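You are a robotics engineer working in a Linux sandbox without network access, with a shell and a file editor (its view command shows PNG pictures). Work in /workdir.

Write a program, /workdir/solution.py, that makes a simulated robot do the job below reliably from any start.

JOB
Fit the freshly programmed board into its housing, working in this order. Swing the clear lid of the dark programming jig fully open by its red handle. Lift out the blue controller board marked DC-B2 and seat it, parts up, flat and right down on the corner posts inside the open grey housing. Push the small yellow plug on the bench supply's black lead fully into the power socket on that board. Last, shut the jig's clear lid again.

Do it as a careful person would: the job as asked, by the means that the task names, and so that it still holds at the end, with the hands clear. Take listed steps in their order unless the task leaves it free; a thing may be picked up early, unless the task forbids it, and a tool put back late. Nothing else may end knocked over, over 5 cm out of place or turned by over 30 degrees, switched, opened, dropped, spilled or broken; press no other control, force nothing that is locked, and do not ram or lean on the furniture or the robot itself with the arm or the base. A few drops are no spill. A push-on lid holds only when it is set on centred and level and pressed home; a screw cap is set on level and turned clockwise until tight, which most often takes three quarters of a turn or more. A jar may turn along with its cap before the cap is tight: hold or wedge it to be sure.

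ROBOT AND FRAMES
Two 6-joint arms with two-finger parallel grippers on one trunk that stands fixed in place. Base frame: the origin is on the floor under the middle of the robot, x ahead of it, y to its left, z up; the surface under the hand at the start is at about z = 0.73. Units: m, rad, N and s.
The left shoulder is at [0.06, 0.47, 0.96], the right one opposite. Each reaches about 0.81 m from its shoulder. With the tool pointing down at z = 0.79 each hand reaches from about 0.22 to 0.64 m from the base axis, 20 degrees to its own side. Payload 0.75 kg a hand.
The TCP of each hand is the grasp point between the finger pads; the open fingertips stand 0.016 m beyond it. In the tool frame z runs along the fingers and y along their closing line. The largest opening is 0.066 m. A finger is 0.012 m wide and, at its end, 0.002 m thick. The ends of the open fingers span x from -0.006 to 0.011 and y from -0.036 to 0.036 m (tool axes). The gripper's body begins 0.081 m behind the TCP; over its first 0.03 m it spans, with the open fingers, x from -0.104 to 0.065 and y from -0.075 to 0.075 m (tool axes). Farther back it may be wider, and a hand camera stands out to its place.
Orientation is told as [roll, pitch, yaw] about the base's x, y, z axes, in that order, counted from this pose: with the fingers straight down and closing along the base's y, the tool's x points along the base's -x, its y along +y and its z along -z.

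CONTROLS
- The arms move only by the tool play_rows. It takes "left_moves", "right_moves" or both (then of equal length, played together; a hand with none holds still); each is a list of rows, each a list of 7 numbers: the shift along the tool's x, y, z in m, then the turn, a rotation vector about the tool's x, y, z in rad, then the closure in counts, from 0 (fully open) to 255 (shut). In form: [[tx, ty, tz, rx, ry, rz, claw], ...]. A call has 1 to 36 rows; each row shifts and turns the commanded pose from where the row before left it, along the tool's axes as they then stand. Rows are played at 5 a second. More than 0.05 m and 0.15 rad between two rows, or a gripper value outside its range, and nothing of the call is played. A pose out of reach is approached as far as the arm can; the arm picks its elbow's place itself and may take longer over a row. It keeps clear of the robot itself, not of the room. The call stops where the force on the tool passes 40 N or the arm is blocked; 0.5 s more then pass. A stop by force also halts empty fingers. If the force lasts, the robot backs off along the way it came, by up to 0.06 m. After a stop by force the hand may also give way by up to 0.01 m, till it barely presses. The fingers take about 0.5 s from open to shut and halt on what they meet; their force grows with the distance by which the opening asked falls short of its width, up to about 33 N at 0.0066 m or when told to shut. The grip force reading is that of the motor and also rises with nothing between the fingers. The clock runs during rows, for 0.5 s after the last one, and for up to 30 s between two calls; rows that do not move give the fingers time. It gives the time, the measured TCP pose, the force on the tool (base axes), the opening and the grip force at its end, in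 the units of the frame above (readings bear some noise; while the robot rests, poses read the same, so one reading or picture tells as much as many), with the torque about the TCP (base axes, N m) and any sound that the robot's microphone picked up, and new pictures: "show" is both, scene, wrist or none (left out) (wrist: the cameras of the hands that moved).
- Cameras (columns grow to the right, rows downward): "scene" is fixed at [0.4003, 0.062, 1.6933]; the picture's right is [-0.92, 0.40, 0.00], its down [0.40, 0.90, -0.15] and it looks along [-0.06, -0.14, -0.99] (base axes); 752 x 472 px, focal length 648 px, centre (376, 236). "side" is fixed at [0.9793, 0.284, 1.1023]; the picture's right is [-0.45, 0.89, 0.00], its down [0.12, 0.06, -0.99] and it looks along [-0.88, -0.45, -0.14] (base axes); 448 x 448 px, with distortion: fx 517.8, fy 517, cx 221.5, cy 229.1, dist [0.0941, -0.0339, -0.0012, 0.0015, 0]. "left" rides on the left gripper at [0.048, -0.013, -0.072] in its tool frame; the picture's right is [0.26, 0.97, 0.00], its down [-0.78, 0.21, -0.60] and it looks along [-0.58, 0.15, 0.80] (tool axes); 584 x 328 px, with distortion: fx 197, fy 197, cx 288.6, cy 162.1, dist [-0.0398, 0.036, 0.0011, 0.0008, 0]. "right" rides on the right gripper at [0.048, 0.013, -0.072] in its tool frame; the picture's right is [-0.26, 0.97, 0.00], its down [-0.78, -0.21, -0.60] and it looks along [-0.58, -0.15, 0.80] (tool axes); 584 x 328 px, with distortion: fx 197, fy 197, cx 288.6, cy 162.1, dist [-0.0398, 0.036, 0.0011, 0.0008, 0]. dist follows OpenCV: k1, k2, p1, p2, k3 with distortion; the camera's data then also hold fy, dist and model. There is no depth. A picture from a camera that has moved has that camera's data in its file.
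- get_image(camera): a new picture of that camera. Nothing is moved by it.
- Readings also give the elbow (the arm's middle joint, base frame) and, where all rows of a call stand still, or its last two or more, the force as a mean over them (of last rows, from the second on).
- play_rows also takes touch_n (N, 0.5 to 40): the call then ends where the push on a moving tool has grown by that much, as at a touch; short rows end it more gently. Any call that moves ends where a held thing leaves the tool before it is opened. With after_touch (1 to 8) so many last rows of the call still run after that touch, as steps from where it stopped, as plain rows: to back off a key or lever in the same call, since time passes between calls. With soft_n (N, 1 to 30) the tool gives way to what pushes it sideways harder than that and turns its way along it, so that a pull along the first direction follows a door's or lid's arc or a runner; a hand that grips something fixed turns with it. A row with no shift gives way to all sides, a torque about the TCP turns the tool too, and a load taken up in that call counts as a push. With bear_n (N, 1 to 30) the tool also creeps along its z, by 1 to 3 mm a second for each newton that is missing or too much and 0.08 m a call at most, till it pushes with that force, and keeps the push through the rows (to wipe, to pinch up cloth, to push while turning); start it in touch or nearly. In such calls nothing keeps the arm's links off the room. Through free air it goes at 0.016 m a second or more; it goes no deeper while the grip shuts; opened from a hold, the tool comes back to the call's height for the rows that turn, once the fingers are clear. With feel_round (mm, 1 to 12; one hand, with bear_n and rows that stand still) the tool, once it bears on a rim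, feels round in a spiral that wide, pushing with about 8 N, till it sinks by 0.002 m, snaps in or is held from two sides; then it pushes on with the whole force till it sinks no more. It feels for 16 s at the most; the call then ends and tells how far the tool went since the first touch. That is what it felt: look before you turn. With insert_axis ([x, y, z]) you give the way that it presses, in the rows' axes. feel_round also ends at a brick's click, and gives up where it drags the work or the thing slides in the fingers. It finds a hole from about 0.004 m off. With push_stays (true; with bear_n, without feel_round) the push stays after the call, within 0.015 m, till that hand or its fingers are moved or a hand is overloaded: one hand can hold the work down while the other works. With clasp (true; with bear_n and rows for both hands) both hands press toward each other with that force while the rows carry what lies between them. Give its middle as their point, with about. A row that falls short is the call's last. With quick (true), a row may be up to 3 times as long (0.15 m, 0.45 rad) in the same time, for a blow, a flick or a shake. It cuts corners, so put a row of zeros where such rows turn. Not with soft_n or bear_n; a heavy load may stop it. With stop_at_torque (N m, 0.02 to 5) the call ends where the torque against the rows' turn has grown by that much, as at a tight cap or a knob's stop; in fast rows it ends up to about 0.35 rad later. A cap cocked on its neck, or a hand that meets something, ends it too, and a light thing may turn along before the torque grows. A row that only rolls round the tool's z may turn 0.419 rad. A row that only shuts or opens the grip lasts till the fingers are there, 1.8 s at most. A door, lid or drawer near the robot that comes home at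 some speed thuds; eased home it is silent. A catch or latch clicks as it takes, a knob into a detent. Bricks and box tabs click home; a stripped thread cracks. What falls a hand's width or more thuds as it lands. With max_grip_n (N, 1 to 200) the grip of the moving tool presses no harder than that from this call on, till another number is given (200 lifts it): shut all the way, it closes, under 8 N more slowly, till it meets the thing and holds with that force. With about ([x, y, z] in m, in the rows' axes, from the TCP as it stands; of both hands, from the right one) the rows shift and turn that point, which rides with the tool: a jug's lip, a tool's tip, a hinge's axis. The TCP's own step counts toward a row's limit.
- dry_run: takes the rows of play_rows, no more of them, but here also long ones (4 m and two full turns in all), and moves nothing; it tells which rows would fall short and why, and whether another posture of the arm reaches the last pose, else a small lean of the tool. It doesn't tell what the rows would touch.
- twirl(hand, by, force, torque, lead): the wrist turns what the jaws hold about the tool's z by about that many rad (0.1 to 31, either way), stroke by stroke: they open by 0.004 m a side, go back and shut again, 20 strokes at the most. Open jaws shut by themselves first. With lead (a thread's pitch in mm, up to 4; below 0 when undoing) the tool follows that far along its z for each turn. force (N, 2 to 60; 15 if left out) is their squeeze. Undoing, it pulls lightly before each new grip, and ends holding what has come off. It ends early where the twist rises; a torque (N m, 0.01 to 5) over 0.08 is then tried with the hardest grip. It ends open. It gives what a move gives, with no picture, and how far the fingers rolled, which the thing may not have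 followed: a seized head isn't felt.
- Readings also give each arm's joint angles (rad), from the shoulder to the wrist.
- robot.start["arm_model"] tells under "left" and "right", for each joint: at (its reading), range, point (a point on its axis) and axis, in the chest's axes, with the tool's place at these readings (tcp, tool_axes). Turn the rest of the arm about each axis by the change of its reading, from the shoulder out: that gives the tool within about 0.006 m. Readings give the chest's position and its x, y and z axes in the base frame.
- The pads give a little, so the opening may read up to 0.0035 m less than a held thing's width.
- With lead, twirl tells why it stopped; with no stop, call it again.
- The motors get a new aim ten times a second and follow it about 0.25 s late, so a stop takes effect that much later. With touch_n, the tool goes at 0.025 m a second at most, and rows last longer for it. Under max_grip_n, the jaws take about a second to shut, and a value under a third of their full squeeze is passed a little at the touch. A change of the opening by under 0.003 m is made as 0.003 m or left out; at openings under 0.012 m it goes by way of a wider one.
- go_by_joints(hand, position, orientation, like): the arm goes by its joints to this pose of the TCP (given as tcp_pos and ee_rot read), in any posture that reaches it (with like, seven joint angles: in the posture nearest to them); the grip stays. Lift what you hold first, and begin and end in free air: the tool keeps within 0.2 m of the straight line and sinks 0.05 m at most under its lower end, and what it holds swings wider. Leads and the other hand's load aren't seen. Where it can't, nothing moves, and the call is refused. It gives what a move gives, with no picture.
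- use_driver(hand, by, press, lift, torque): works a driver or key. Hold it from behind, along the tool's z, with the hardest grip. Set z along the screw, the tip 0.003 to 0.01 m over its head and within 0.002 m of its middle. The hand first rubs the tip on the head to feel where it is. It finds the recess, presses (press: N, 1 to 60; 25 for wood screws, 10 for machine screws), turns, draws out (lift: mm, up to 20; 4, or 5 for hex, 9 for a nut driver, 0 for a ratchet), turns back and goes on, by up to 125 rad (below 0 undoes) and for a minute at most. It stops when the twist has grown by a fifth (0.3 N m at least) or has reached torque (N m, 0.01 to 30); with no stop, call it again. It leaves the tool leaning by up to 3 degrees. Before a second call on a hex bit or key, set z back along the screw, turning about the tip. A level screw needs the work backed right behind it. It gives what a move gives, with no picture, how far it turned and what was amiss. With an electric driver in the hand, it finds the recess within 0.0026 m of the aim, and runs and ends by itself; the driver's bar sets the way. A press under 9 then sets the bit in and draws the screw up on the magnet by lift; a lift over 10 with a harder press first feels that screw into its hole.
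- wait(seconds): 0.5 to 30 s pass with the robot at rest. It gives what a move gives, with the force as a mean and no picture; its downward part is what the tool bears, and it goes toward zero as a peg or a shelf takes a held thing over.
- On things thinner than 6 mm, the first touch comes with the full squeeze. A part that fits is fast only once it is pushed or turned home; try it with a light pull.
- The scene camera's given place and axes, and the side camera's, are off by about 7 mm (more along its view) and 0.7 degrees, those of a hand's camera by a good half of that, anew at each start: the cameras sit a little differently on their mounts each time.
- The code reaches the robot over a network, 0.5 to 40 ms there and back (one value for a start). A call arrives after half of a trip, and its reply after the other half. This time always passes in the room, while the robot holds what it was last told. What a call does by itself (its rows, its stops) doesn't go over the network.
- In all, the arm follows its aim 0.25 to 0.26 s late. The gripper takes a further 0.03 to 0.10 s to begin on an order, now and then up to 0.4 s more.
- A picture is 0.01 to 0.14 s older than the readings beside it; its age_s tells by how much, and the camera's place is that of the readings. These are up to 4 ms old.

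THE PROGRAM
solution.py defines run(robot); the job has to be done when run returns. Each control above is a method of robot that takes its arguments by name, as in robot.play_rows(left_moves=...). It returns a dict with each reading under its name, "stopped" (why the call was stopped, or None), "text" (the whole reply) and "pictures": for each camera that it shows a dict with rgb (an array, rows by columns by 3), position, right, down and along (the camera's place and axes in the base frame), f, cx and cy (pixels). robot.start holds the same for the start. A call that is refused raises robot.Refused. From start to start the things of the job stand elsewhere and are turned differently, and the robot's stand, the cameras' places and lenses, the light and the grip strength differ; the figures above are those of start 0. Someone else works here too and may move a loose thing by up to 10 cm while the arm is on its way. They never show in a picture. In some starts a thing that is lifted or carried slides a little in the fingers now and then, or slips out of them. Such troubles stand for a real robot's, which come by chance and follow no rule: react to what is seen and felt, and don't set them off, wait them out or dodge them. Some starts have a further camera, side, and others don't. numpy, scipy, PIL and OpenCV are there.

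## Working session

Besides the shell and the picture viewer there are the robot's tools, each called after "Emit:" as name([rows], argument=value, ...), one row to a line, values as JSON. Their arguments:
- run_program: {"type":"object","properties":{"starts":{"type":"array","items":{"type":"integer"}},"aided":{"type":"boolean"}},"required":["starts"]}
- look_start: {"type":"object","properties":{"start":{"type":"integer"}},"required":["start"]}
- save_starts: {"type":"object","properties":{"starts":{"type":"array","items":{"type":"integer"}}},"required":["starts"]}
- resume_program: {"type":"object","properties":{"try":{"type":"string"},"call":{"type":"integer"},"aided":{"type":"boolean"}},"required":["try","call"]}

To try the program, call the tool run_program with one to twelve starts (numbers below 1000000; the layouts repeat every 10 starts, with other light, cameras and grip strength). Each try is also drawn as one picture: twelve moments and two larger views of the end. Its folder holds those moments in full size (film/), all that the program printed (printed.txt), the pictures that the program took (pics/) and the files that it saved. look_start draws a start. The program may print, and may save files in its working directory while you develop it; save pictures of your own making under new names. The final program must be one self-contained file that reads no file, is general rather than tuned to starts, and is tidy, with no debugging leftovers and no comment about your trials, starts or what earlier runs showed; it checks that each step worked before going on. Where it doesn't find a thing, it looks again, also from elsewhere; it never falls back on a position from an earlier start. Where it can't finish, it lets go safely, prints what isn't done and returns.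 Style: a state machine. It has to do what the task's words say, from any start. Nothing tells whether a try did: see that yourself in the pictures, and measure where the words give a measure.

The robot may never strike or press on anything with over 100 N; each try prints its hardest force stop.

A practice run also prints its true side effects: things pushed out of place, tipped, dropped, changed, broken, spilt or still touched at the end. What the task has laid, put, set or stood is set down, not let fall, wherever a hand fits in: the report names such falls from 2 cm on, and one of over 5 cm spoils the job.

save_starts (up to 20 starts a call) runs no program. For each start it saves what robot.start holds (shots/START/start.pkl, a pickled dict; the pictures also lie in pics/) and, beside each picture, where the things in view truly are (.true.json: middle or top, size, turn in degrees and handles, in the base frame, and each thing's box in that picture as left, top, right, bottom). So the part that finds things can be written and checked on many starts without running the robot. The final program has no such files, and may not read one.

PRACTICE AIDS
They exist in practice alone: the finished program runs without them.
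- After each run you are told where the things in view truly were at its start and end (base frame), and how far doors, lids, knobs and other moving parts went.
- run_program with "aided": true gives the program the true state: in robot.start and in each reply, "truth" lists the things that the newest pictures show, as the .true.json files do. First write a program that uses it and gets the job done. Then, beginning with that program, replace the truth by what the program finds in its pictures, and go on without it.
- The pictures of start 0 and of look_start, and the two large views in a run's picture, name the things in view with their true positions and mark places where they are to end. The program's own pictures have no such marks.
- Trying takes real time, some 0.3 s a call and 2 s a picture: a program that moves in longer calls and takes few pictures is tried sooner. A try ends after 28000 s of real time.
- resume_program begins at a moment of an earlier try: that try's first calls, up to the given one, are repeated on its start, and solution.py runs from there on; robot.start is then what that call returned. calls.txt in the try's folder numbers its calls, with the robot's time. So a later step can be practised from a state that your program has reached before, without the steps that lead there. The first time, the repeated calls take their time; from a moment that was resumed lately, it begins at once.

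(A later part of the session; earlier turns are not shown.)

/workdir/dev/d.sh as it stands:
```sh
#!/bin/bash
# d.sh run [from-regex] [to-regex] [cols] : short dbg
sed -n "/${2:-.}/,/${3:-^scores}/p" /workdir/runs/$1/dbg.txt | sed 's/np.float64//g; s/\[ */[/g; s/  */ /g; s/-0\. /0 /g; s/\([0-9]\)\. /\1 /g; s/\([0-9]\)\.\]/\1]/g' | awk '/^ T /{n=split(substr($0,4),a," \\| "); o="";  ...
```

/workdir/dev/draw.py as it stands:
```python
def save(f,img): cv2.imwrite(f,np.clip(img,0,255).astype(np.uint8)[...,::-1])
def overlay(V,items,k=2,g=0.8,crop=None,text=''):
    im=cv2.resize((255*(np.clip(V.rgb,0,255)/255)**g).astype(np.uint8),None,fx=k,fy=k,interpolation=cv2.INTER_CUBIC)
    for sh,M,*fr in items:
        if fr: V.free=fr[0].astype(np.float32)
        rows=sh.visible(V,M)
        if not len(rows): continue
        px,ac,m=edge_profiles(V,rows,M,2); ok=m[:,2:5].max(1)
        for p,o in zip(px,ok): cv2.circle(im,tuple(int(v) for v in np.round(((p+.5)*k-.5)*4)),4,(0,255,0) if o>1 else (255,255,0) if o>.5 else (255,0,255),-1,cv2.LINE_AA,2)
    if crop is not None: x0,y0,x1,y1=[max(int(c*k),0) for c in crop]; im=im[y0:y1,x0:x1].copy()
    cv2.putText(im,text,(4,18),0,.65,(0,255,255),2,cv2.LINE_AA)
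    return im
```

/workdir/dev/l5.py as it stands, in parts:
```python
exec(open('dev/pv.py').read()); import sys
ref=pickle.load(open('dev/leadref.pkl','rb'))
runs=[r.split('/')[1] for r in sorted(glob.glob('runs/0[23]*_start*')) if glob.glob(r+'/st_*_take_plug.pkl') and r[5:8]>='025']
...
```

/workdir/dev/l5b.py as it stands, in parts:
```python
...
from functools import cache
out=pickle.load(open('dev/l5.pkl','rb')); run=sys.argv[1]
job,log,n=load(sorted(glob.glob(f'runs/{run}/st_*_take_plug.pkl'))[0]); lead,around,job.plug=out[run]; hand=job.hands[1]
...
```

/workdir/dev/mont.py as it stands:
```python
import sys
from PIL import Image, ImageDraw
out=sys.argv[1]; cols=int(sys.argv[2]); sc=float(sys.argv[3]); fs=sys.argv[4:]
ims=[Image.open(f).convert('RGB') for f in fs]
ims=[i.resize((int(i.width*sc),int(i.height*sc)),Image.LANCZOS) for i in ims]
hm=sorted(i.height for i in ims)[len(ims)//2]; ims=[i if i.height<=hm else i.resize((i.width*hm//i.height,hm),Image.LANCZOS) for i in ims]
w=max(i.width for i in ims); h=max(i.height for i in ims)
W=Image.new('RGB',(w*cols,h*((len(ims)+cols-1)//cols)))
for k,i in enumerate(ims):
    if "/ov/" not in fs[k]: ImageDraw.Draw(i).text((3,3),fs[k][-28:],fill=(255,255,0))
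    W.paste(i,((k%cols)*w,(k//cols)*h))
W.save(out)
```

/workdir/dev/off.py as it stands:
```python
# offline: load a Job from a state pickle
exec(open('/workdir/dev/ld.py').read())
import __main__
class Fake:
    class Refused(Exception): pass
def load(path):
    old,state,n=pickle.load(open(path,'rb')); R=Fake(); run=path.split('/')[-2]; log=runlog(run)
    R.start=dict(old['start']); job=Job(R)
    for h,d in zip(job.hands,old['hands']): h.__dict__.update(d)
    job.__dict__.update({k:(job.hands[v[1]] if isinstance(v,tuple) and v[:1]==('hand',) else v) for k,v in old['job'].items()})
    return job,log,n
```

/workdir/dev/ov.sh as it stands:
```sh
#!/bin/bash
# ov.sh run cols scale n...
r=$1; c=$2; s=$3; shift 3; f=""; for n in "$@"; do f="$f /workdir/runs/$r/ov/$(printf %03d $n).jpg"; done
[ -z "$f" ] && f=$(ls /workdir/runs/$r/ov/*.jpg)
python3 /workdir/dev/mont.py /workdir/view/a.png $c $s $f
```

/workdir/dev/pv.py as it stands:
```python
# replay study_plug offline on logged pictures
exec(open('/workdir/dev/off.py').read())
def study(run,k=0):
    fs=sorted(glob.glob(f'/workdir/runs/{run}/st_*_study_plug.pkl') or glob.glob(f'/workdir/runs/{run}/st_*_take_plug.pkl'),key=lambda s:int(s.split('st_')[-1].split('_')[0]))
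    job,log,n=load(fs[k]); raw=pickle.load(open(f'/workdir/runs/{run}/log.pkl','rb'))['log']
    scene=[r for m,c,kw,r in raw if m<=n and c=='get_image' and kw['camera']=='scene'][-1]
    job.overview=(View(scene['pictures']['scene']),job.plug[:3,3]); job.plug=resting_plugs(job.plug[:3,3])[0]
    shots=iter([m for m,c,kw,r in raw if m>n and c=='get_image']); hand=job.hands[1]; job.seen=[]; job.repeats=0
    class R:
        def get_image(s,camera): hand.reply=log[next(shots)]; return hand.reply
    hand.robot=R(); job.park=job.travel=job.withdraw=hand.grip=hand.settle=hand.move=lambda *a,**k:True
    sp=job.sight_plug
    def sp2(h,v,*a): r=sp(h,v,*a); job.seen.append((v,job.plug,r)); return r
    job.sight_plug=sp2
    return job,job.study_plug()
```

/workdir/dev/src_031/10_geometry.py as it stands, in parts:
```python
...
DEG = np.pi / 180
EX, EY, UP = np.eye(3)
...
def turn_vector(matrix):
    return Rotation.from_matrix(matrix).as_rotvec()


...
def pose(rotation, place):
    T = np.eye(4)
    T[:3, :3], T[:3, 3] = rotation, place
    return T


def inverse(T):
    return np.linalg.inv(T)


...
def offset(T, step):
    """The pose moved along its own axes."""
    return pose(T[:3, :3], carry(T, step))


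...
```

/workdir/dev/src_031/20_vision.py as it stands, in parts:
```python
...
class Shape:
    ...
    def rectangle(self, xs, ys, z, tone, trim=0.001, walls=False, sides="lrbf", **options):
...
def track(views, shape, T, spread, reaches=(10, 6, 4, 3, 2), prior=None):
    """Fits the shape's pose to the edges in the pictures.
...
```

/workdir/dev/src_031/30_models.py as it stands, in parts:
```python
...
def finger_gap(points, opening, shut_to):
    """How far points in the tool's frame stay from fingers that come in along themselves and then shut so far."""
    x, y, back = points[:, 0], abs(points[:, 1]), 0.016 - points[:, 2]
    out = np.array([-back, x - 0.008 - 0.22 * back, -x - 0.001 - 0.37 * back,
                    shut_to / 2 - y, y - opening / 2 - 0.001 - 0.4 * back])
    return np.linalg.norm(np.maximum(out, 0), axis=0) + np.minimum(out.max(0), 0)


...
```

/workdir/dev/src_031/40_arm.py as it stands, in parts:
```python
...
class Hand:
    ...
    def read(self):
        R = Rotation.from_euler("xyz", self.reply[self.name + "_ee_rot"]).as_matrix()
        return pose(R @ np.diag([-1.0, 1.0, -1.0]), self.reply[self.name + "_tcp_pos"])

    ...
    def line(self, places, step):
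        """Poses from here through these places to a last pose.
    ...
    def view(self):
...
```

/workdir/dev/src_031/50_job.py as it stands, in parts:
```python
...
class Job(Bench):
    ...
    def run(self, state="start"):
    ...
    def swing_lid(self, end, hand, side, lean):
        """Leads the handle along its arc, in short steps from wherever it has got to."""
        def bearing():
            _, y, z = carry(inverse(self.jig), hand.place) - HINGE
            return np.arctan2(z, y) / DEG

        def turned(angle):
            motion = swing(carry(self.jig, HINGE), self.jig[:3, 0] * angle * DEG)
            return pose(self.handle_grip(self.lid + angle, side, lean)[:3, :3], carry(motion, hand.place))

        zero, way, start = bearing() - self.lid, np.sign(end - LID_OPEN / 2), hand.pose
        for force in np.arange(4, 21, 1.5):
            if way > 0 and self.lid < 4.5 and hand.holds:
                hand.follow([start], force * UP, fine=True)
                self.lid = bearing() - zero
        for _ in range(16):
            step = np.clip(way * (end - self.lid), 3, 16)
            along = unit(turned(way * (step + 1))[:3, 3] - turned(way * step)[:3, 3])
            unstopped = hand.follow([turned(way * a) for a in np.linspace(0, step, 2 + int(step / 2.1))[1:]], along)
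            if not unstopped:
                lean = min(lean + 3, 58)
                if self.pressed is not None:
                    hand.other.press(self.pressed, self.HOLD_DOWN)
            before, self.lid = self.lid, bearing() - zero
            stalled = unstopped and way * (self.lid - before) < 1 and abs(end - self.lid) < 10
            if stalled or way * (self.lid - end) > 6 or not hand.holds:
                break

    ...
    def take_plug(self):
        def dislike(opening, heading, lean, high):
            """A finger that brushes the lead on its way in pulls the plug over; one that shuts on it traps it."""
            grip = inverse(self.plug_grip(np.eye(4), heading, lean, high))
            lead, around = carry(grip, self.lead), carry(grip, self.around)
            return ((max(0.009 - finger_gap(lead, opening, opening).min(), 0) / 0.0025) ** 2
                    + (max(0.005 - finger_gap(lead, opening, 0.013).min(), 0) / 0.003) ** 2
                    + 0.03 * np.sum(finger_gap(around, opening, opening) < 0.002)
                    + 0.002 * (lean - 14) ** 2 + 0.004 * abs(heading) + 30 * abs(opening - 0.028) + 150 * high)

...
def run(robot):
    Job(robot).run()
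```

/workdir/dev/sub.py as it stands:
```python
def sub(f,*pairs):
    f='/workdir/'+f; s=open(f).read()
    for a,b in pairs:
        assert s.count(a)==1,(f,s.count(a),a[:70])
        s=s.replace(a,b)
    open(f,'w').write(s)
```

```bash
cd /workdir && cat dev/sub.py dev/ld.py | head -60; cat > dev/wp.py <<'E'
# replay in-hand plug tracking: narrow vs wide
exec(open('dev/pv.py').read()); import sys
def go(run):
    raw=pickle.load(open(f'/workdir/runs/{run}/log.pkl','rb'))['log']
    sts=sorted(glob.glob(f'runs/{run}/st_*.pkl'),key=lambda s:int(s.split('st_')[-1].split('_')[0])); ns=[int(s.split('st_')[-1].split('_')[0]) for s in sts]+[9999]
    o=[]
    for k,f in enumerate(sts):
        if 'aim_plug' not in f: continue
        job,log,n=load(f); hand=job.hand
        for m,c,kw,r in raw:
            if ns[k]<m<=ns[k+1] and c=='get_image' and kw['camera']==hand.name:
                class R:
                    def get_image(s,camera): hand.reply=r; return r
                hand.robot=R(); view=hand.view(); e=hand.pose@job.held; sh=job.shapes['plug']
                a,ma=track([view],sh,e,[0.002, 0.001, 0.0005, 0.03, 0.06, 0.001], (12, 8, 6, 4, 3, 2), hand.pose @ job.pinched)
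                b,mb=max((track([view],sh,offset(e,UP*z),[0.002, 0.001, 0.004, 0.03, 0.2, 0.001], (16,12, 8, 6, 4, 3, 2)) for z in (0,.005)),key=lambda f:f[1])
                d=inverse(e)@b; o.append(f'{m}:{ma:.2f}/{mb:.2f}'+(f'[{d[0,3]*1e3:.1f} {d[2,3]*1e3:.1f} {turn_vector(d[:3,:3])[1]/DEG:.0f}]' if mb>ma+.1 else ''))
    return run[1:]+' '+' '.join(o)
from multiprocessing import Pool
runs=sys.argv[1:] or [r.split('/')[1] for r in sorted(glob.glob('runs/02[89]_*')+glob.glob('runs/03[014]*')) if glob.glob(r+'/st_*_aim_plug.pkl')]
for s in Pool(2).imap(go,runs): print(s,flush=True)
E
OMP_NUM_THREADS=1 python3 dev/wp.py
```

```text
def sub(f,*pairs):
    f='/workdir/'+f; s=open(f).read()
    for a,b in pairs:
        assert s.count(a)==1,(f,s.count(a),a[:70])
        s=s.replace(a,b)
    open(f,'w').write(s)
import glob,pickle,json,sys
for _f in sorted(glob.glob('/workdir/src/*.py')): exec(compile(open(_f).read(),_f,'exec'))
np.set_printoptions(precision=4,suppress=True,linewidth=200)
def tilt_of(T): return np.arccos(np.clip(T[2, 2], -1, 1))
def rpose(r,h): return pose(Rotation.from_euler('xyz',r[h+'_ee_rot']).as_matrix()@np.diag([-1.,1,-1]),r[h+'_tcp_pos'])
def save(f,img): cv2.imwrite(f,np.clip(img,0,255).astype(np.uint8)[...,::-1])
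def tile(I,cols):
    h=max(i.shape[0] for i in I); w=max(i.shape[1] for i in I); I=[np.pad(i,((0,h-i.shape[0]),(0,w-i.shape[1]),(0,0))) for i in I]
    while len(I)%cols: I.append(0*I[0])
    return np.vstack([np.hstack(I[i:i+cols]) for i in range(0,len(I),cols)])
exec(open('/workdir/dev/draw.py').read())
def rect(V,M,z,xs,ys,res,g=0.7,step=0.01):
    X,Y=np.meshgrid(np.arange(xs[0],xs[1],res),np.arange(ys[1],ys[0],-res))
    im=(255*(np.clip(sample(V.rgb,V.project(carry(M,np.stack([X,Y,0*X+z],-1)))),0,255)/255)**g).astype(np.uint8)
    for x in np.arange(-30,31)*step:
        for y in np.arange(-30,31)*step: cv2.drawMarker(im,(int(round((x-xs[0])/res)),int(round((ys[1]-y)/res))),(255,0,0) if abs(x*y)>1e-9 else (255,255,0),cv2.MARKER_CROSS,5)
    return im
def truth(s):
    T={}
    for f in glob.glob(f'/workdir/shots/{s}/pics/*.true.json'):
        for t in json.load(open(f))['things']:
            if 'centre' in t: T[t['name']]=t
    return T
def shot(s): return pickle.load(open(f'/workdir/shots/{s}/start.pkl','rb'))
def wrist(r,h,C):
    V=View(r['pictures'][h]); V.pose=rpose(r,h)@C
    for hull in finger_hulls(r[h+'_width']): V.cover(carry(rpose(r,h),hull))
    return V
def calib(r,h):
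    V=View(r['pictures'][h]); C=inverse(rpose(r,h))@V.pose; V.pose=np.eye(4)
    return inverse(track([V],finger_shape(r[h+'_width']),inverse(C),[.005]*3+[.004]*3,(20,14,10,6,4,3,2))[0])
def runlog(run):
    """call number -> last readings merged with that call's pictures"""
    d=pickle.load(open(f'/workdir/runs/{run}/log.pkl','rb')); last=d["start"]; out={0:last}
    for n,k,kw,r in d['log']:
        last=dict(last,**r); out[n]=last
    return out
def bundle(sh,views,fixed=lambda r:False,sig=3.0,reaches=(7,5,4,3,3),minn=8):
    R0=np.array(sh.rows); key=lambda r:(tuple(np.round(r[:3]-(r[:3]@r[3:6])*r[3:6],5)),tuple(np.round(r[3:15],2)))
    keys=list(dict.fromkeys(key(r) for r in R0)); g=np.array([keys.index(key(r)) for r in R0]); nE=len(keys)
    s=np.array([0.02 if fixed(R0[list(g).index(i)]) else sig for i in range(nE)]).repeat(3)
    X=np.zeros((nE,3)); Ms=[M for V,M in views]
    tagged=Shape(); tagged.boxes=sh.boxes; tagged.rows=np.c_[R0,g]
    for reach in reaches:
        A=[];b=[];W=[];G=[];Q=[]
        for vi,(V,_) in enumerate(views):
            M=Ms[vi]; rows=tagged.visible(V,M).copy()
            if not len(rows): continue
            gi=rows[:,16].astype(int); rows[:,:3]+=X[gi]*1e-3
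            px,ac,m=edge_profiles(V,rows,M,reach); mid=m[:,1:-1]; k=mid.argmax(1); n=np.arange(len(k))
            l,c,r=m[n,k],m[n,k+1],m[n,k+2]; f=k-reach+np.clip(.5*(r-l)/np.maximum(2*c-l-r,1e-6),-.5,.5)
            Jr=np.zeros((len(k),3*nE+6*len(views)))
            for j,e in enumerate(np.eye(3)): Jr[n,3*gi+j]=np.sum((V.project(carry(M,rows[:,:3]+1e-4*e))-px)*ac,1)*10
            for j,e in enumerate(1e-5*np.eye(6)): Jr[:,3*nE+6*vi+j]=np.sum((V.project(carry(M@pose(turn(e[3:]),e[:3]),rows[:,:3]))-px)*ac,1)*100multiprocessing.pool.RemoteTraceback: 
"""
Traceback (most recent call last):
  File "/workdir/dev/wp.py", line 14, in go
    hand.robot=R(); view=hand.view(); e=hand.pose@job.held; sh=job.shapes['plug']
                         ~~~~~~~~~^^
  File "/workdir/src/40_arm.py", line 237, in view
    view.pose = self.pose @ self.mount
                ^^^^^^^^^
  File "/workdir/src/40_arm.py", line 89, in pose
    return pose(self.twist @ self.read[:3, :3], self.read[:3, 3] + self.shift)
                             ^^^^^^^^^
  File "/workdir/src/40_arm.py", line 84, in read
    R = Rotation.from_euler("xyz", self.reply[self.name + "_ee_rot"]).as_matrix()
                                   ~~~~~~~~~~^^^^^^^^^^^^^^^^^^^^^^^
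KeyError: 'right_ee_rot'
"""

The above exception was the direct cause of the following exception:

Traceback (most recent call last):
  File "/workdir/dev/wp.py", line 21, in <module>
    for s in Pool(2).imap(go,runs): print(s,flush=True)
             ~~~~~~~~~~~~^^^^^^^^^
KeyError: 'right_ee_rot'
```

```bash
cd /workdir && sed -i 's/hand.reply=r; return r/hand.reply=log[m]; return r/' dev/wp.py && OMP_NUM_THREADS=1 python3 dev/wp.py 2>&1 | tail -40
```

```text
28_start0 109:0.79/0.83 111:0.80/0.80 114:0.57/0.75[-1.2 3.9 2] 120:0.85/0.85 122:0.75/0.74 124:0.76/0.76 129:0.79/0.79 131:0.75/0.75 133:0.74/0.75
28_start33 119:0.77/0.79 121:0.81/0.81 126:0.80/0.80
28_start4 111:0.73/0.74 113:0.75/0.76 115:0.75/0.77
28_start72 135:0.81/0.83 137:0.83/0.86 142:0.79/0.79 150:0.90/0.90 152:0.85/0.87 156:0.80/0.83 163:0.78/0.79 165:0.84/0.84 167:0.79/0.80
28_start77 112:0.79/0.80 114:0.75/0.82 117:0.78/0.78 124:0.81/0.81 129:0.86/0.85 134:0.75/0.75
28_start78 115:0.82/0.82 117:0.80/0.81 119:0.76/0.77
29_start72 103:0.84/0.84 106:0.79/0.80 111:0.76/0.77
29_start77 117:0.83/0.83 120:0.77/0.77 122:0.75/0.74
29_start80 109:0.60/0.62 111:0.61/0.62 113:0.61/0.60 127:0.66/0.67 129:0.66/0.66 131:0.55/0.57 149:0.67/0.66 151:0.68/0.67 153:0.62/0.62 172:0.68/0.68 174:0.68/0.68 176:0.59/0.61 193:0.68/0.66 195:0.71/0.69 197:0.62/0.62 217:0.69/0.69 219:0.70/0.68 221:0.66/0.66 237:0.69/0.69 239:0.70/0.70 242:0.66/0.66 260:0.69/0.70 262:0.68/0.66 264:0.59/0.59
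29_start83 109:0.68/0.72 111:0.73/0.73 114:0.78/0.78 128:0.50/0.71[-0.0 4.3 -5] 130:0.62/0.74[-0.4 3.9 -1] 132:0.58/0.72[-0.5 4.0 -1] 138:0.72/0.72 140:0.69/0.71 142:0.73/0.76
29_start85 
29_start86 108:0.78/0.77 110:0.73/0.73 112:0.70/0.72
30_start80 106:0.79/0.80 108:0.71/0.77 110:0.67/0.78[-0.6 -2.8 -7]
30_start83 104:0.50/0.75[0.7 0.4 -11] 106:0.62/0.76[0.5 0.1 -8] 108:0.77/0.82 124:0.74/0.75 126:0.78/0.78 128:0.77/0.77
30_start85 114:0.89/0.91 116:0.87/0.88 120:0.84/0.85 128:0.91/0.92 130:0.83/0.85 132:0.82/0.88
31_start85 111:0.74/0.85[-0.3 -1.3 -2] 114:0.57/0.69[-0.3 -1.4 -3] 116:0.65/0.73
34_start101 105:0.89/0.89 107:0.85/0.84 109:0.80/0.78
34_start102 114:0.75/0.75 116:0.80/0.81 119:0.82/0.83
34_start103 113:0.42/0.69[0.9 0.2 -11] 115:0.62/0.69 117:0.52/0.73[0.6 0.2 -8]
34_start104 148:0.77/0.85 150:0.80/0.89 152:0.74/0.74 165:0.74/0.76 167:0.71/0.81 169:0.70/0.73
34_start105 120:0.90/0.93 122:0.84/0.88 124:0.84/0.85 139:0.12/0.92[0.7 5.7 -4] 142:0.18/0.88[1.1 5.6 -3] 144:0.21/0.91[0.9 5.6 -3] 149:0.16/0.89[0.9 3.6 -11] 151:0.18/0.87[1.0 3.6 -10] 153:0.29/0.88[1.0 3.5 -9] 168:0.16/0.79[0.2 6.2 -15] 170:0.30/0.75[0.5 6.0 -15] 172:0.36/0.66[-0.5 5.3 6] 189:0.15/0.84[-0.0 6.0 -16] 191:0.32/0.86[0.2 5.6 -14] 193:0.36/0.85[0.2 5.5 -15] 211:0.10/0.87[0.5 7.2 -12] 213:0.27/0.87[0.7 6.7 -13] 215:0.14/0.75[-0.1 6.0 -1] 233:0.15/0.72[1.1 4.8 -19] 235:0.32/0.79[1.1 4.8 -18] 237:0.27/0.63[1.1 4.4 -20] 256:0.22/0.60[-0.3 4.6 -4] 258:0.31/0.47[-0.4 5.3 -4] 261:0.37/0.44
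34_start107 117:0.80/0.80 120:0.76/0.77 123:0.75/0.77
34_start108 115:0.77/0.78 117:0.73/0.73 119:0.75/0.77
34_start109 109:0.60/0.64 111:0.61/0.70 115:0.56/0.70[-0.6 -1.9 -7] 131:0.50/0.64[0.4 -0.1 -10] 133:0.53/0.61 135:0.35/0.59[-0.3 0.9 -10] 143:0.41/0.56[-0.1 -3.1 -9] 145:0.50/0.69[-0.3 -3.2 -8] 147:0.41/0.69[-0.3 -3.0 -9]
```

```bash
cd /workdir && for r in 034_start103 030_start83 034_start109 029_start83 028_start0 031_start85 034_start104; do echo "# $r"; dev/d.sh $r '== take_plug' '== check_plug' 150 | grep 'choice\|plugerr\|==\|!' | cut -c1-100 | grep -v 'choice \[[-0-9]*\]\|feel_'; done
```

```text
# 034_start103
== take_plug 100 lid 95
 choice [(0.028), (41.14669479624804), (12.0), (0.0)] 0.05 0.0s
== aim_plug 111 lid 95
 plugerr [-2.2 -1.3 1 ] foot [-2.3 -1.7 36.4] tilt 2/4 held [-1.3 0.1 -0.1]
 plugerr [-1.4 -1.3 1.1] foot [0.3 -1.1 14.5] tilt 2/3 held [-0.8 -0.3 -0.1]
 plugerr [-1.1 -0.8 1.4] foot [1 0.9 7.9] tilt 1/2 held [-0.8 -0.1 0 ]
== push_plug 119 lid 95
 ! 124 play_rows None [('heard', 'snap')]
== check_plug 128 lid 95
# 030_start83
== take_plug 91 lid 95
 choice [(20.497129545622336), (12.0), (0.034)] 0.01 0.0s
== aim_plug 102 lid 95
 plugerr [0.7 -1.2 0.3] foot [-1.8 -2.3 33.8] tilt 1/4 held [-1.6 0.1 0 ]
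 plugerr [2.1 -1.9 0.9] foot [0.9 -4.6 16.7] tilt 7/3 held [1.4 -0.7 0.1]
 plugerr [0.7 -1.3 0.5] foot [-1.7 1.2 7 ] tilt 1/5 held [0.1 -0.1 -0.1]
== push_plug 113 lid 95
== aim_plug 122 lid 95
 plugerr [0.3 -0.8 -1.3] foot [-1.4 1 33.2] tilt 2/2 held [-0.2 -0.4 0 ]
 plugerr [0.1 -0.9 -0.9] foot [-1.9 0.2 14.6] tilt 2/2 held [-0.7 -0.3 0 ]
 plugerr [-0.5 -1.2 0 ] foot [0.8 0.7 9.5] tilt 2/1 held [-1.1 -0.2 0 ]
== push_plug 130 lid 95
 ! 134 play_rows None [('heard', 'snap')]
== check_plug 138 lid 95
# 034_start109
== take_plug 95 lid 95
 choice [(0.028), (-13.290078908396108), (18.0), (0.0)] 0.00 0.0s
== aim_plug 107 lid 95
 plugerr [-2.7 -1.6 1.2] foot [-1.2 2.2 30.6] tilt 1/1 held [-1 0.3 0 ]
 plugerr [-1.3 -1.5 1.3] foot [-0.5 -3.3 15.8] tilt 3/2 held [-0.2 0.1 -0.1]
 plugerr [-2.1 -2.1 1.8] foot [-0.9 1.3 9.3] tilt 1/3 held [0.1 -0.4 0 ]
== push_plug 120 lid 95
== aim_plug 129 lid 95
 plugerr [2.3 -1.2 -3 ] foot [-1.8 -2.8 34.6] tilt 2/3 held [2.8 0 0.2]
 plugerr [3.1 -1.3 -3.4] foot [0.1 -0.1 16.1] tilt 1/1 held [2.6 -0.1 0.2]
 plugerr [3.2 -0.9 -3.6] foot [0.3 -0.3 6.9] tilt 0/2 held [2.5 -0.7 0.2]
== aim_plug 141 lid 95
 plugerr [-1 -1.4 1.1] foot [-1.5 0 34.5] tilt 3/2 held [-0.4 0.1 -0.1]
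 plugerr [-1.2 0 0.9] foot [0.2 0.8 16.4] tilt 1/1 held [-0.6 0.1 -0.1]
 plugerr [-0.4 -0.5 1 ] foot [-0.3 0.2 7.5] tilt 2/1 held [0.2 0.1 0 ]
== push_plug 152 lid 95
 ! 153 play_rows None [('heard', 'snap')]
== check_plug 157 lid 95
# 029_start83
== take_plug 90 lid 95
 choice [(10.092127906846894), 12] 0.01 0.0s
== aim_plug 107 lid 95
 plugerr [3.1 -2.6 -2.6] foot [-0.7 -6.4 32.1] tilt 4/4 held [1.5 -0.4 0.1]
 plugerr [1.6 -1.9 -2.1] foot [-0.9 1.5 14.4] tilt 1/3 held [1.6 -0.5 0.1]
 plugerr [2.2 -2.5 -1.3] foot [-0.9 0.6 8.3] tilt 1/3 held [1.7 -0.5 0.1]
== push_plug 117 lid 95
== aim_plug 126 lid 95
 plugerr [2.7 -1.6 -4.6] foot [-0.5 -2.4 36 ] tilt 1/2 held [2.2 -0.1 0.1]
 plugerr [2.2 -0.3 -4.6] foot [1.1 -0.3 13.9] tilt 0/1 held [1.7 0 0.1]
 plugerr [1.9 -1.3 -3.6] foot [0.2 0.2 8.9] tilt 1/1 held [1.5 0.2 0.1]
== aim_plug 136 lid 95
 plugerr [0.3 -0.3 -0.7] foot [0.2 -1.2 33.8] tilt 3/2 held [1 -0.7 0.1]
 plugerr [-0.7 -0.9 -0.4] foot [-1.3 2 15.1] tilt 3/2 held [0.4 -0.8 0.1]
 plugerr [0.1 -1.4 0.5] foot [0.6 -0.8 9 ] tilt 1/2 held [0.5 -0.8 0 ]
== push_plug 145 lid 95
 ! 150 play_rows None [('heard', 'snap')]
== check_plug 154 lid 95
# 028_start0
== take_plug 90 lid 94
 choice [(117.64429330237834), 5] 0.00 0.0s
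== aim_plug 107 lid 94
 plugerr [1.6 -0.2 -3.8] foot [-2.9 -4.1 29.6] tilt 4/2 held [0.1 -0.1 0.1]
 plugerr [2.5 -1.2 -2.8] foot [0.2 0 14.7] tilt 0/3 held [0.7 -0.4 0.1]
 plugerr [1.7 -1.1 -3.6] foot [0.5 0.3 8 ] tilt 3/4 held [0.1 0 0 ]
== aim_plug 118 lid 94
 plugerr [-1.6 -0.7 0.4] foot [-0.6 -1.4 35.8] tilt 1/1 held [-0.2 -0.3 0 ]
 plugerr [-0.4 -0.6 0.7] foot [0.8 -0.3 15.2] tilt 1/2 held [0 -0.6 0 ]
 plugerr [-1.4 -0.5 0.1] foot [0.4 1.6 8.6] tilt 2/1 held [-0.3 -0.2 0 ]
== aim_plug 127 lid 94
 plugerr [-2.1 -1.7 1.3] foot [-4.7 0.2 35.7] tilt 3/3 held [0 -0.2 0 ]
 plugerr [-1.2 -1.9 1.7] foot [0.3 -0.5 15.2] tilt 0/2 held [0.1 -0.3 0 ]
 plugerr [-1 -1.4 2.6] foot [1 -0.6 9.1] tilt 1/2 held [0.2 -0.2 0 ]
== push_plug 135 lid 94
 ! 138 play_rows None [('heard', 'snap')]
== check_plug 142 lid 94
# 031_start85
== take_plug 97 lid 95
 choice [(0.022), (73.90359925357583), (36.0), (0.005)] 0.21 1.9s
== aim_plug 108 lid 95
 plugerr [0.7 -0.1 0.8] foot [-3.4 -1.5 34.3] tilt 1/2 held [-1.1 -0.2 -0.2]
 plugerr [1.3 -0.8 0.8] foot [-0.3 2 13.3] tilt 0/2 held [-0.9 -0.3 -0.1]
 plugerr [-0.4 -0.8 0.8] foot [-1.7 -0.2 7.3] tilt 1/2 held [-1.9 0 -0.2]
== push_plug 119 lid 95
 ! 120 play_rows None [('heard', 'snap')]
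== check_plug 124 lid 95
# 034_start104
== take_plug 135 lid 95
 choice [(0.028), (9.89902614059693), (12.0), (0.0)] 0.12 0.0s
== aim_plug 146 lid 95
 plugerr [-1.5 -0.8 1.1] foot [-0.4 3 31.5] tilt 2/4 held [-0.7 -0.1 0 ]
 plugerr [-2.6 -0.4 0.6] foot [0.6 -0.3 15 ] tilt 2/6 held [-2 0.2 -0.2]
 plugerr [-2.1 -0.7 1.3] foot [-0.3 -0.5 7.9] tilt 2/7 held [-1.3 -0.1 0 ]
== push_plug 154 lid 95
== aim_plug 163 lid 95
 plugerr [-1.8 -0.3 0 ] foot [-3.1 0.1 35.5] tilt 0/4 held [-0.3 0.6 -0.1]
 plugerr [-0.2 -0.8 0.1] foot [0.3 -2.1 15.6] tilt 0/4 held [1.1 -0.1 0.1]
 plugerr [-0.6 -0.2 -0.6] foot [-0.2 0.4 7.9] tilt 1/3 held [0 0.1 0 ]
== push_plug 174 lid 95
 ! 177 play_rows None [('heard', 'snap')]
== check_plug 181 lid 95
```

```bash
cd /workdir && dev/d.sh 034_start104 '== seat_board' '== find_plug' 140 | cut -c1-140 | head -90
```

```text
== seat_board 62 lid 95
 T | brd 485,42,852 y-136 t0 | hou 375,-120,746 y-135 t0 | jig 491,34,788 y-136 t0 | lid 95.0 | plg 434,-291,748 y-3 t0
64 l at [505.9 64.4 868.8] miss [-0.3 0.2 -1.1] 0.1 w13.0 
65 l at [345.5 -99.3 868.6] miss [-2.4 -1 -2 ] 1.0 w13.0 
66 l at [343.9 -99.9 833.2] miss [-0.8 -0.4 -0.9] 0.4 w13.0 
 T | brd 327,-121,819 y-135 t0
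 agree l [377.3 -123.2 730 ] y45.4 t0.0 twist [1.4 -0.2 1.4] shift [6.8 -1.6 -4.2]
68 l at [375.4 -100.4 808.4] miss [-0.8 0.8 -1 ] 0.2 w13.0 
 T | brd 354,-119,793 y-135 t1
 agree l [377.3 -123.2 730 ] y45.4 t0.0 twist [1.6 -0.4 1.5] shift [6.4 -1.3 -4.4]
70 l at [397 -100 790.3] miss [-0.9 0.5 0.2] 0.1 w13.0 
 T | brd 375,-120,775 y-135 t1
 agree l [377.3 -123.2 730 ] y45.4 t0.0 twist [1.7 -0.2 1.7] shift [6 -1.2 -4.3]
72 l at [396.3 -99.3 772.5] miss [0.1 -0.4 0.9] 0.4 w13.0 
 T | brd 374,-118,757 y-136 t0
 agree l [377.3 -123.2 730 ] y45.4 t0.0 twist [1.1 0.2 1.6] shift [6.4 -0.6 -4.3]
74 l at [396.8 -99.9 771.3] miss [-0.5 0.6 -0.9] 0.1 w13.0 
75 l at [396.1 -99.2 769.6] miss [0.2 -0.1 0.8] 0.1 w13.0 
 T | brd 374,-119,754 y-135 t0
 agree l [377.3 -123.2 730 ] y45.4 t0.0 twist [1.1 0.1 1.5] shift [6.6 -0.8 -4.3]
77 l at [396.1 -98.3 768.2] miss [0.4 -1 2.1] 0.4 w13.0 
78 l at [395.6 -98.5 768.4] miss [0.9 -0.8 1.9] 0.4 w13.0 
79 l at [396.2 -100.2 771.9] miss [0.3 0.9 -1.6] 0.3 w13.0 
80 l at [396 -100.1 771.5] miss [0.5 0.8 -1.2] 0.2 w13.0 
81 l at [395.8 -99.5 764.8] miss [0.7 0.2 -4.5] 0.5 F[0 0 -0.5] read [-3.6 7.9 9.2] w13.0 s0.547
83 l grip (0.025,) w24.8 0.0
84 l at [375.9 -77.4 828.3] miss [-1.5 0 -0.4] 0.3 w24.8 
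== check_board 84 lid 95
85 l at [355.1 -99.4 835.5] miss [-1.3 -0.3 -1.3] 0.6 w24.8 
 T | brd 374,-119,749 y-136 t5
 agree l [377.3 -123.2 730 ] y45.4 t0.0 twist [1.7 -0.5 1.7] shift [6.1 0.2 -3.7]
88 l at [346.5 -111.8 834.7] miss [-0.6 -0.1 -0.5] 0.3 w65.9 
 agree l [377.3 -123.2 730 ] y45.4 t0.0 twist [1.4 -1 2.1] shift [6.6 1.2 -3.6]
 sits [-0.5 1.2 2.3] zmax 4.9 xymax 2.5 2
== take_board 89 lid 95
 choice ['right', -90, 27, 0] 0.01 0.0s
90 l at [309.1 362.1 1072.8] miss [0.9 -2.1 -2.8] 1.1 w65.9 
91 r at [377.2 -82.1 837.7] miss [1.8 -1.6 2.1] 0.8 w65.9 
93 r grip (0.025,) w25.9 0.1
94 r at [396.9 -105 805.1] miss [1.4 0.9 1.9] 0.5 w25.9 
95 r grip (0.025,) w25.9 0.1
96 r at [402.7 -101.5 787.3] miss [-2.6 -1 -1.2] 0.8 w25.9 
97 r at [400 -101.4 787.2] miss [0.1 -1.1 -1.1] 0.5 w25.9 
98 r grip (0.025,) w25.9 0.0
99 r at [400.2 -102.6 770.6] miss [0.1 0.5 1 ] 0.2 w25.9 
100 r grip (0.025,) w25.9 0.0
101 r at [401.5 -101.9 771.9] miss [-0.7 -0.2 -0.3] 0.2 w25.9 
102 r grip (0,) w13.0 33.0
103 r at [401.2 -103.3 799.4] miss [0.4 1.4 2.5] 0.4 w13.0 
== seat_board 103 lid 95
 T | brd 374,-120,777 y-136 t5
105 r at [401.8 -102.5 810.9] miss [-0.6 -0.8 0.8] 0.4 w13.0 
106 r at [345.1 -101.9 813.6] miss [0.4 -0.2 -1 ] 0.4 w13.0 
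107 r at [345.3 -101.7 834.6] miss [0.2 -0.4 -2 ] 0.4 w13.0 
 T | brd 319,-120,811 y-134 t1
 agree r [377.3 -123.2 730 ] y45.4 t0.0 twist [1.3 1.2 -2 ] shift [-0.7 -3.1 -1.8]
109 r at [377.3 -102.5 806.7] miss [0.1 0.9 1.1] 0.1 w13.0 
 T | brd 353,-121,790 y-135 t0
 agree r [377.3 -123.2 730 ] y45.4 t0.0 twist [1.9 1 -1.9] shift [-0.9 -3.5 -2.3]
111 r at [398.7 -100.6 789.6] miss [-0.2 -0.6 1.4] 0.2 w13.0 
 T | brd 375,-119,774 y-135 t1
 agree r [377.3 -123.2 730 ] y45.4 t0.0 twist [2.5 0.7 -1.5] shift [-1.5 -3.8 -1.6]
113 r at [399.5 -102.5 773.2] miss [-0.6 0.6 0.4] 0.2 w13.0 
 T | brd 376,-120,757 y-135 t1
 agree r [377.3 -123.2 730 ] y45.4 t0.0 twist [2.4 0.6 -1.7] shift [-1.2 -3.6 -1.5]
115 r at [397 -103 769.1] miss [1.6 1 1.5] 0.2 w13.0 
116 r at [398.9 -100.9 772.1] miss [-0.3 -1.1 -1.5] 0.3 w13.0 
117 r at [398.7 -101.9 770.8] miss [-0.1 -0.1 -0.2] 0.2 w13.0 
 T | brd 375,-120,754 y-134 t1
 agree r [377.3 -123.2 730 ] y45.4 t0.0 twist [2.3 0.5 -1.6] shift [-1.3 -3.7 -1.6]
119 r at [398.7 -102 764.1] miss [0.1 0 -3.6] 0.3 F[0 0 -0.5] read [-6.9 -10.2 7.9] w13.0 s0.517
121 r grip (0.025,) w24.8 0.1
122 r at [381.4 -85.7 827.8] miss [-0.8 1.2 1.5] 0.4 w24.8 
== check_board 122 lid 95
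123 r at [353.1 -99.7 835.4] miss [0.3 -0.4 -1.2] 0.4 w24.8 
 T | brd 375,-121,747 y-134 t0
 agree r [377.3 -123.2 730 ] y45.4 t0.0 twist [1.5 0.5 -1.8] shift [-1.5 -2.2 -1.6]
126 r at [346.2 -112 835.8] miss [-0.3 -0.2 -1.6] 0.3 w65.9 
 agree r [377.3 -123.2 730 ] y45.4 t0.0 twist [1.8 0.2 -1.9] shift [-1.8 -3.2 -1.2]
 sits [-0.5 -0.9 1 ] zmax 2.7 xymax 1.0 2
== find_plug 127 lid 95
```

```bash
cd /workdir && dev/d.sh 034_start107 '== shut_lid' '^END' 170 | head -70; grep scores runs/034_start107/dbg.txt | tr ' ' '\n' | tail -22 | tr '\n' ' '
```

```text
== shut_lid 135 lid 95
136 r at [308.6 -362.7 1070 ] miss [1.4 2.7 0 ] 0.8 w66.0 
 T | brd 411,-81,747 y-136 t0 | lid 95.0 | plg 434,-62,772 y-104 t0
 choice ['right', 1, 49] 1.45 1.4s
138 r at [567.3 -120.7 986.8] miss [4 -5.8 3.5] 1.6 w66.0 
139 r grip (0.034,) w34.0 0.1
 T | hou 410,-83,746 y-136 t0 | jig 527,68,788 y-135 t0
 agree r [586.6 -16.4 975.4] y44.4 t95.0 twist [3.2 2.1 -1.9] shift [-15.6 -17.8 15.4]
141 r at [573.4 -74.6 979.7] miss [-0.1 -2.5 3.2] 0.4 w34.0 
 agree r [586.6 -16.4 975.4] y44.4 t95.0 twist [4.1 1.3 -2 ] shift [-8.6 -10.4 11.5]
143 r at [574.1 -53 976.5] miss [0.2 0.6 2.7] 0.4 w34.0 
145 r grip (0.034,) w34.0 0.0
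146 r at [549.3 -108.5 1013.2] miss [-0.1 -0.5 -2.5] 0.3 w34.0 
== shut_lid 146 lid 95
147 r at [309.3 -362 1076.8] miss [0.7 2 -6.8] 1.9 w34.0 
 choice ['right', 1, 49] 1.45 1.4s
150 r at [566.8 -122.7 987.1] miss [4.6 -3.8 3.3] 1.4 w66.0 
151 r grip (0.034,) w34.0 0.0
 agree r [586.6 -16.5 975.4] y44.4 t95.0 twist [3.7 1.7 -1.5] shift [-10.7 -9.6 12.1]
153 r at [572.6 -75.5 981.3] miss [0.7 -1.6 1.6] 0.5 w34.0 
 agree r [586.6 -16.5 975.4] y44.4 t95.0 twist [3.9 1.8 -1.1] shift [-7.6 -9.2 11.1]
155 r at [574.4 -52.1 978.5] miss [-0.2 -0.3 0.6] 0.3 w34.0 
 agree r [586.6 -16.5 975.4] y44.4 t95.0 twist [4.6 0.9 -1.2] shift [-2.2 -6.8 10.4]
157 r at [575 -28.2 974.3] miss [0.2 0.5 1.2] 0.1 w34.0 
158 r grip (0,) w13.1 32.9
159 r at [541.5 7.3 986 ] miss [4.9 -4.9 -2.4] 1.6 F[-0.7 0.7 0 ] read [5.4 3.7 -6 ] w9.8 s0.531
160 r at [513.1 37.8 981 ] miss [0.8 -2.3 -2.3] 0.6 F[-0.7 0.7 -0.3] read [-9.1 -9.8 -0.7] w9.5 s0.543
161 r at [488.4 64.6 963.9] miss [-0.8 -0.8 -1.5] 0.7 F[-0.6 0.6 -0.6] read [2.9 -1.3 3.3] w9.4 s0.555
162 r at [469.2 85.6 939.4] miss [-2 0.7 -3.5] 0.8 F[-0.4 0.4 -0.8] read [5.9 1.2 4.6] w9.4 s0.557
163 r at [454.1 100.9 904.7] miss [-0.6 0.7 -0.2] 0.5 F[-0.3 0.3 -0.9] read [-7.5 -16.4 1.9] w9.5 s0.561
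 ! 164 play_rows stopped in row 10 (right hand): the force on the tool passed its limit at 40 N (the readings are from after the stop); the commanded pose is now the meas
164 r at [448.6 107 887.5] miss [-2.2 1.8 -16.5] 0.8 F[-0.1 0.1 -1 ] read [-4.1 -4.8 1.4] w9.5 s0.564
165 r at [447.5 109.7 886.6] miss [-1.8 0.3 -15.4] 1.0 F[-0.1 0.1 -1 ] read [-12.4 -26.5 13 ] w9.4 s0.557
167 r grip (0.034,) w33.4 0.0
168 r at [416.1 77.3 943.9] miss [-1.9 0.4 -3.8] 0.6 w33.4 
== check_shut 168 lid 6
169 r at [308.7 -361.9 1072.9] miss [1.3 1.9 -2.9] 2.8 w33.4 
 T | lid -0.0
== finish 171 lid 0
END board [-2.1 -0.7 1 ] t 0 plug [-0.3 -0.3 25 ] t 0 done 4 678s
95:0.87/0.91 99:0.87 101:0.97 103:0.94 106:0.95 108:0.93 110:0.93 112:0.89 117:0.91/0.80 120:0.90/0.76 123:0.91/0.75 133:0.84/0.82/0.97 135:0.86/0.84/0.97 137:0.95 140:0.77 142:0.66 144:0.42 149:0.96 152:0.87 154:0.69 156:0.63 171:0.94 
```

```bash
cd /workdir && cat dev/moves.py; for n in 020 023 025 027 028 029 030 034; do python3 dev/moves.py $n 2>&1 | cut -c1-160 | grep -v '^ *$' | head -12; done; grep '! 164' runs/034_start107/dbg.txt | cut -c150-
```

```text
import pickle,glob,sys,numpy as np
# small moves of jig / housing / lid by state
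for f in sorted(sum((glob.glob(f'runs/{p}*/log.pkl') for p in sys.argv[1:]),[])):
    d=pickle.load(open(f,'rb')); seq=[l for l in open(f.replace('log.pkl','dbg.txt')) if l.startswith('SEQ')][0].split()[1:]
    seq=[(int(s.split('@')[1]),s.split('@')[0]) for s in seq]; last={}; out=[]
    for n,k,kw,r in [(0,0,0,d['start'])]+d['log']:
        st=[s for m,s in seq if m<n]; st=st[-1] if st else ''
        for t in r.get('truth') or []:
            nm={'programming jig':'jig','controller housing':'hou','programming jig lid':'lid'}.get(t['name'])
            if nm=='lid':
                if nm in last and abs(t['now']-last[nm][0])>1 and not st.endswith(('_lid','_open','_shut')): out.append(f"{st}@{last[nm][1]}-{n} lid {t['now']}")
                last[nm]=(t['now'],n)
            elif nm and 'centre' in t:
                c=np.array(t['centre'])
                if nm in last and np.linalg.norm(c-last[nm][0])>.0025: out.append(f"{st}@{last[nm][1]}-{n} {nm} {np.linalg.norm(c-last[nm][0])*1e3:.0f}")
                last[nm]=(c,n)
    print(f.split('/')[1],'; '.join(out))
020_start1 
020_start2 
020_start3 
020_start4 
020_start5 
020_start6 open_lid@35-36 jig 18; open_lid@36-37 jig 9; shut_lid@248-249 jig 10; shut_lid@250-251 jig 3
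020_start7 
020_start8 
020_start9 
023_start50 
023_start52 
023_start53 
023_start54 
023_start56 aim_plug@156-157 hou 3
023_start57 
023_start58 
023_start59 
025_start53 aim_plug@130-131 hou 4
025_start54 open_lid@8-9 jig 6
025_start59 
025_start61 
025_start65 
025_start66 
027_start54 
027_start63 
027_start71 
027_start76 
028_start0 aim_plug@127-128 jig 12; aim_plug@134-135 hou 3
028_start33 aim_plug@129-130 hou 4
028_start4 
028_start72 aim_plug@133-134 lid 51.8; aim_plug@135-136 lid 47.4; aim_plug@142-143 lid 43.0; aim_plug@146-147 lid 39.7
028_start77 aim_plug@119-120 hou 3; aim_plug@121-122 lid 65.6; aim_plug@121-122 jig 13; aim_plug@124-125 lid 62.2; aim_plug@125-126 lid 60.3; aim_plug@126-127 l
028_start78 
029_start72 
029_start77 
029_start80 aim_plug@244-245 hou 3
029_start83 
029_start85 
029_start86 
030_start80 
030_start83 aim_plug@129-130 hou 6
030_start85 
034_start101 
034_start102 
034_start103 
034_start104 
034_start105 
034_start107 
034_start108 
034_start109 aim_plug@151-152 hou 3
d pose is now the measured one [('heard', 'click')]
```

```bash
cd /workdir
python3 - <<'E'
exec(open('dev/sub.py').read())
sub('src/50_job.py',
("""(max(0.005 - finger_gap(lead, opening, 0.013).min(), 0) / 0.003) ** 2""","""(max(0.008 - finger_gap(lead, opening, 0.019).min(), 0) / 0.0025) ** 2"""),
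("""step = np.clip(way * (end - self.lid), 3, 16)""","""step = np.clip(way * (end - self.lid) - 6, 3, 16)"""),
)
E
OMP_NUM_THREADS=1 python3 dev/pt.py 2>&1 | cut -c1-120
```

```text
28 0 take_plug SS dev 4 n36 | -33,6,28,0.0 d0.3 t0.6 gap 10.9 shut 3.4 adapter 69 3s
29 80 take_plug SS dev 2 n81 | -23,18,28,0.0 d0.3 t0.7 gap 11.3 shut 3.8 adapter 85 3s
30 80 take_plug SS dev 2 n78 | -18,18,28,0.0 d0.1 t0.7 gap 11.3 shut 3.8 adapter 82 3s
25 61 take_plug SS dev 4 n109 | 120,18,28,0.0 d0.7 t0.0 gap 9.5 shut 2.1 adapter 98 3s
34 101 take_plug SS dev 4 n284 | 110,18,28,0.0 d0.5 t0.0 gap 7.8 shut 1.0 adapter 117 2s
28 72 take_plug SS dev 2 n1285 | 12,12,28,0.0 d0.1 t0.0 gap 10.7 shut 3.5 adapter 26 3s
29 72 take_plug SS dev 2 n1271 | 12,12,28,0.0 d0.1 t0.0 gap 10.7 shut 3.4 adapter 26 3s
34 102 take_plug SS dev 3 n1172 | 12,12,28,0.0 d0.1 t0.0 gap 10.7 shut 3.4 adapter 19 3s
25 53 take_plug SS dev 8 n260 | 39,12,28,0.0 d0.4 t0.1 gap 2.7 shut 1.5 adapter 96 3s
28 33 take_plug SS dev 2 n271 | 32,12,28,5.0 d1.3 t0.2 gap 7.0 shut 1.8 adapter 94 3s
29 83 take_plug xS dev 14 n820 | 15,12,35,2.5 d1.0 t0.0 gap 8.9 shut -2.1 adapter 69 3s
30 83 take_plug SS dev 3 n200 | 40,6,35,2.5 d1.7 t0.0 gap 5.8 shut 2.7 adapter 77 3s
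34 103 take_plug SS dev 6 n192 | 41,12,28,0.0 d0.9 t0.1 gap 2.2 shut 1.1 adapter 85 3s
25 54 take_plug SS dev 4 n129 | 6,12,28,0.0 d0.1 t0.0 gap 10.1 shut 2.7 adapter 131 2s
28 4 take_plug SS dev 3 n213 | 6,12,28,0.0 d0.1 t0.0 gap 10.2 shut 2.7 adapter 129 2s
34 104 take_plug SS dev 3 n247 | 15,6,28,0.0 d0.2 t0.0 gap 11.6 shut 4.1 adapter 141 3s
25 65 take_plug SS dev 1 n1638 | 72,36,22,5.0 d3.0 t0.3 gap 5.2 shut 3.3 adapter 30 7s
29 85 take_plug SS dev 2 n1630 | 74,36,22,5.0 d2.6 t0.2 gap 5.3 shut 3.5 adapter 22 7s
30 85 take_plug SS dev 1 n1663 | 74,36,22,5.0 d2.8 t0.2 gap 5.3 shut 3.5 adapter 21 7s
31 85 take_plug SS dev 2 n1647 | 79,36,22,5.0 d2.7 t0.6 gap 5.8 shut 3.7 adapter 23 7s
34 105 take_plug SS dev 2 n1625 | 79,36,22,5.0 d3.0 t0.5 gap 5.8 shut 3.7 adapter 24 7s
25 66 take_plug SS dev 2 n100 | 5,12,28,0.0 d0.0 t0.0 gap 10.6 shut 3.1 adapter 69 2s
29 86 take_plug SS dev 3 n71 | 5,12,28,0.0 d0.0 t0.0 gap 10.5 shut 3.0 adapter 56 3s
28 77 take_plug LS dev 2 n149 | -16,12,28,0.0 d0.1 t0.0 gap 10.8 shut 3.3 adapter 108 4s
29 77 take_plug SS dev 3 n88 | -11,12,28,0.0 d0.1 t0.0 gap 9.8 shut 2.7 adapter 109 3s
34 107 take_plug SS dev 6 n157 | -3,18,28,0.0 d0.1 t0.0 gap 9.3 shut 2.7 adapter 144 3s
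28 78 take_plug SS dev 3 n76 | -44,18,28,0.0 d0.2 t0.0 gap 10.2 shut 3.3 adapter 111 3s
34 108 take_plug SS dev 1 n152 | -53,12,28,0.0 d0.2 t0.0 gap 11.2 shut 3.9 adapter 108 2s
25 59 take_plug SS dev 5 n60 | -16,18,28,0.0 d0.1 t0.0 gap 11.0 shut 3.7 adapter 178 2s
34 109 take_plug SS dev 4 n224 | -18,18,28,0.0 d0.1 t0.0 gap 11.4 shut 4.1 adapter 161 1s
```

```bash
cd /workdir && cat > dev/l3.py <<'E'
exec(open('dev/ld.py').read())
ref=pickle.load(open('dev/leadref.pkl','rb')); out=pickle.load(open('dev/l5.pkl','rb')); L=sys.argv[1]; a=float(sys.argv[2])*DEG
im=np.full((500,1500,3),255,np.uint8); cols=[(255,0,0),(0,160,0),(0,0,255),(200,120,0),(200,0,200),(0,170,170),(120,120,120)]
def draw(l,c,w):
    u=l@[np.cos(a),np.sin(a),0]; v=l@[-np.sin(a),np.cos(a),0]
    for k,(x,y) in enumerate(((l[:,0],l[:,1]),(u,l[:,2]-.01),(v,l[:,2]-.01))):
        cv2.polylines(im,[np.int32(np.c_[250+500*k+x*5e3,250-y*5e3])],False,c,w,cv2.LINE_AA)
for k in range(3):
    for g in range(-50,51,10):
        cv2.line(im,(250+500*k+g*5,0),(250+500*k+g*5,600),(220,220,220)); cv2.line(im,(0,250+g*5),(1800,250+g*5),(220,220,220))
cv2.circle(im,(250,250),32,(0,200,255),-1)
for k in (1,2): cv2.rectangle(im,(250+500*k-32,300-75),(250+500*k+32,300+105),(0,200,255),-1)
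draw(ref[L],(0,0,0),3)
for i,r in enumerate([r for r in out if r[-1]==L]):
    draw(out[r][0],cols[i%7],1); cv2.putText(im,r,(5,20+20*i),0,.6,cols[i%7],2)
cv2.imwrite('view/b.png',im)
E
python3 dev/l3.py 3 30; dev/ov.sh 034_start103 3 0.7 $(ls runs/034_start103/ov | sed 's/.jpg//; s/^0*//' | awk '$1>=97 && $1<=113' | tr '\n' ' '); python3 - <<'E'
import cv2,numpy as np
a=cv2.imread('/workdir/view/a.png'); b=cv2.imread('/workdir/view/b.png'); b=np.pad(b,((0,0),(0,a.shape[1]-b.shape[1]),(0,0))); cv2.imwrite('/workdir/view/a.png',np.vstack([b,a]))
E
```

```text
(no output)
```

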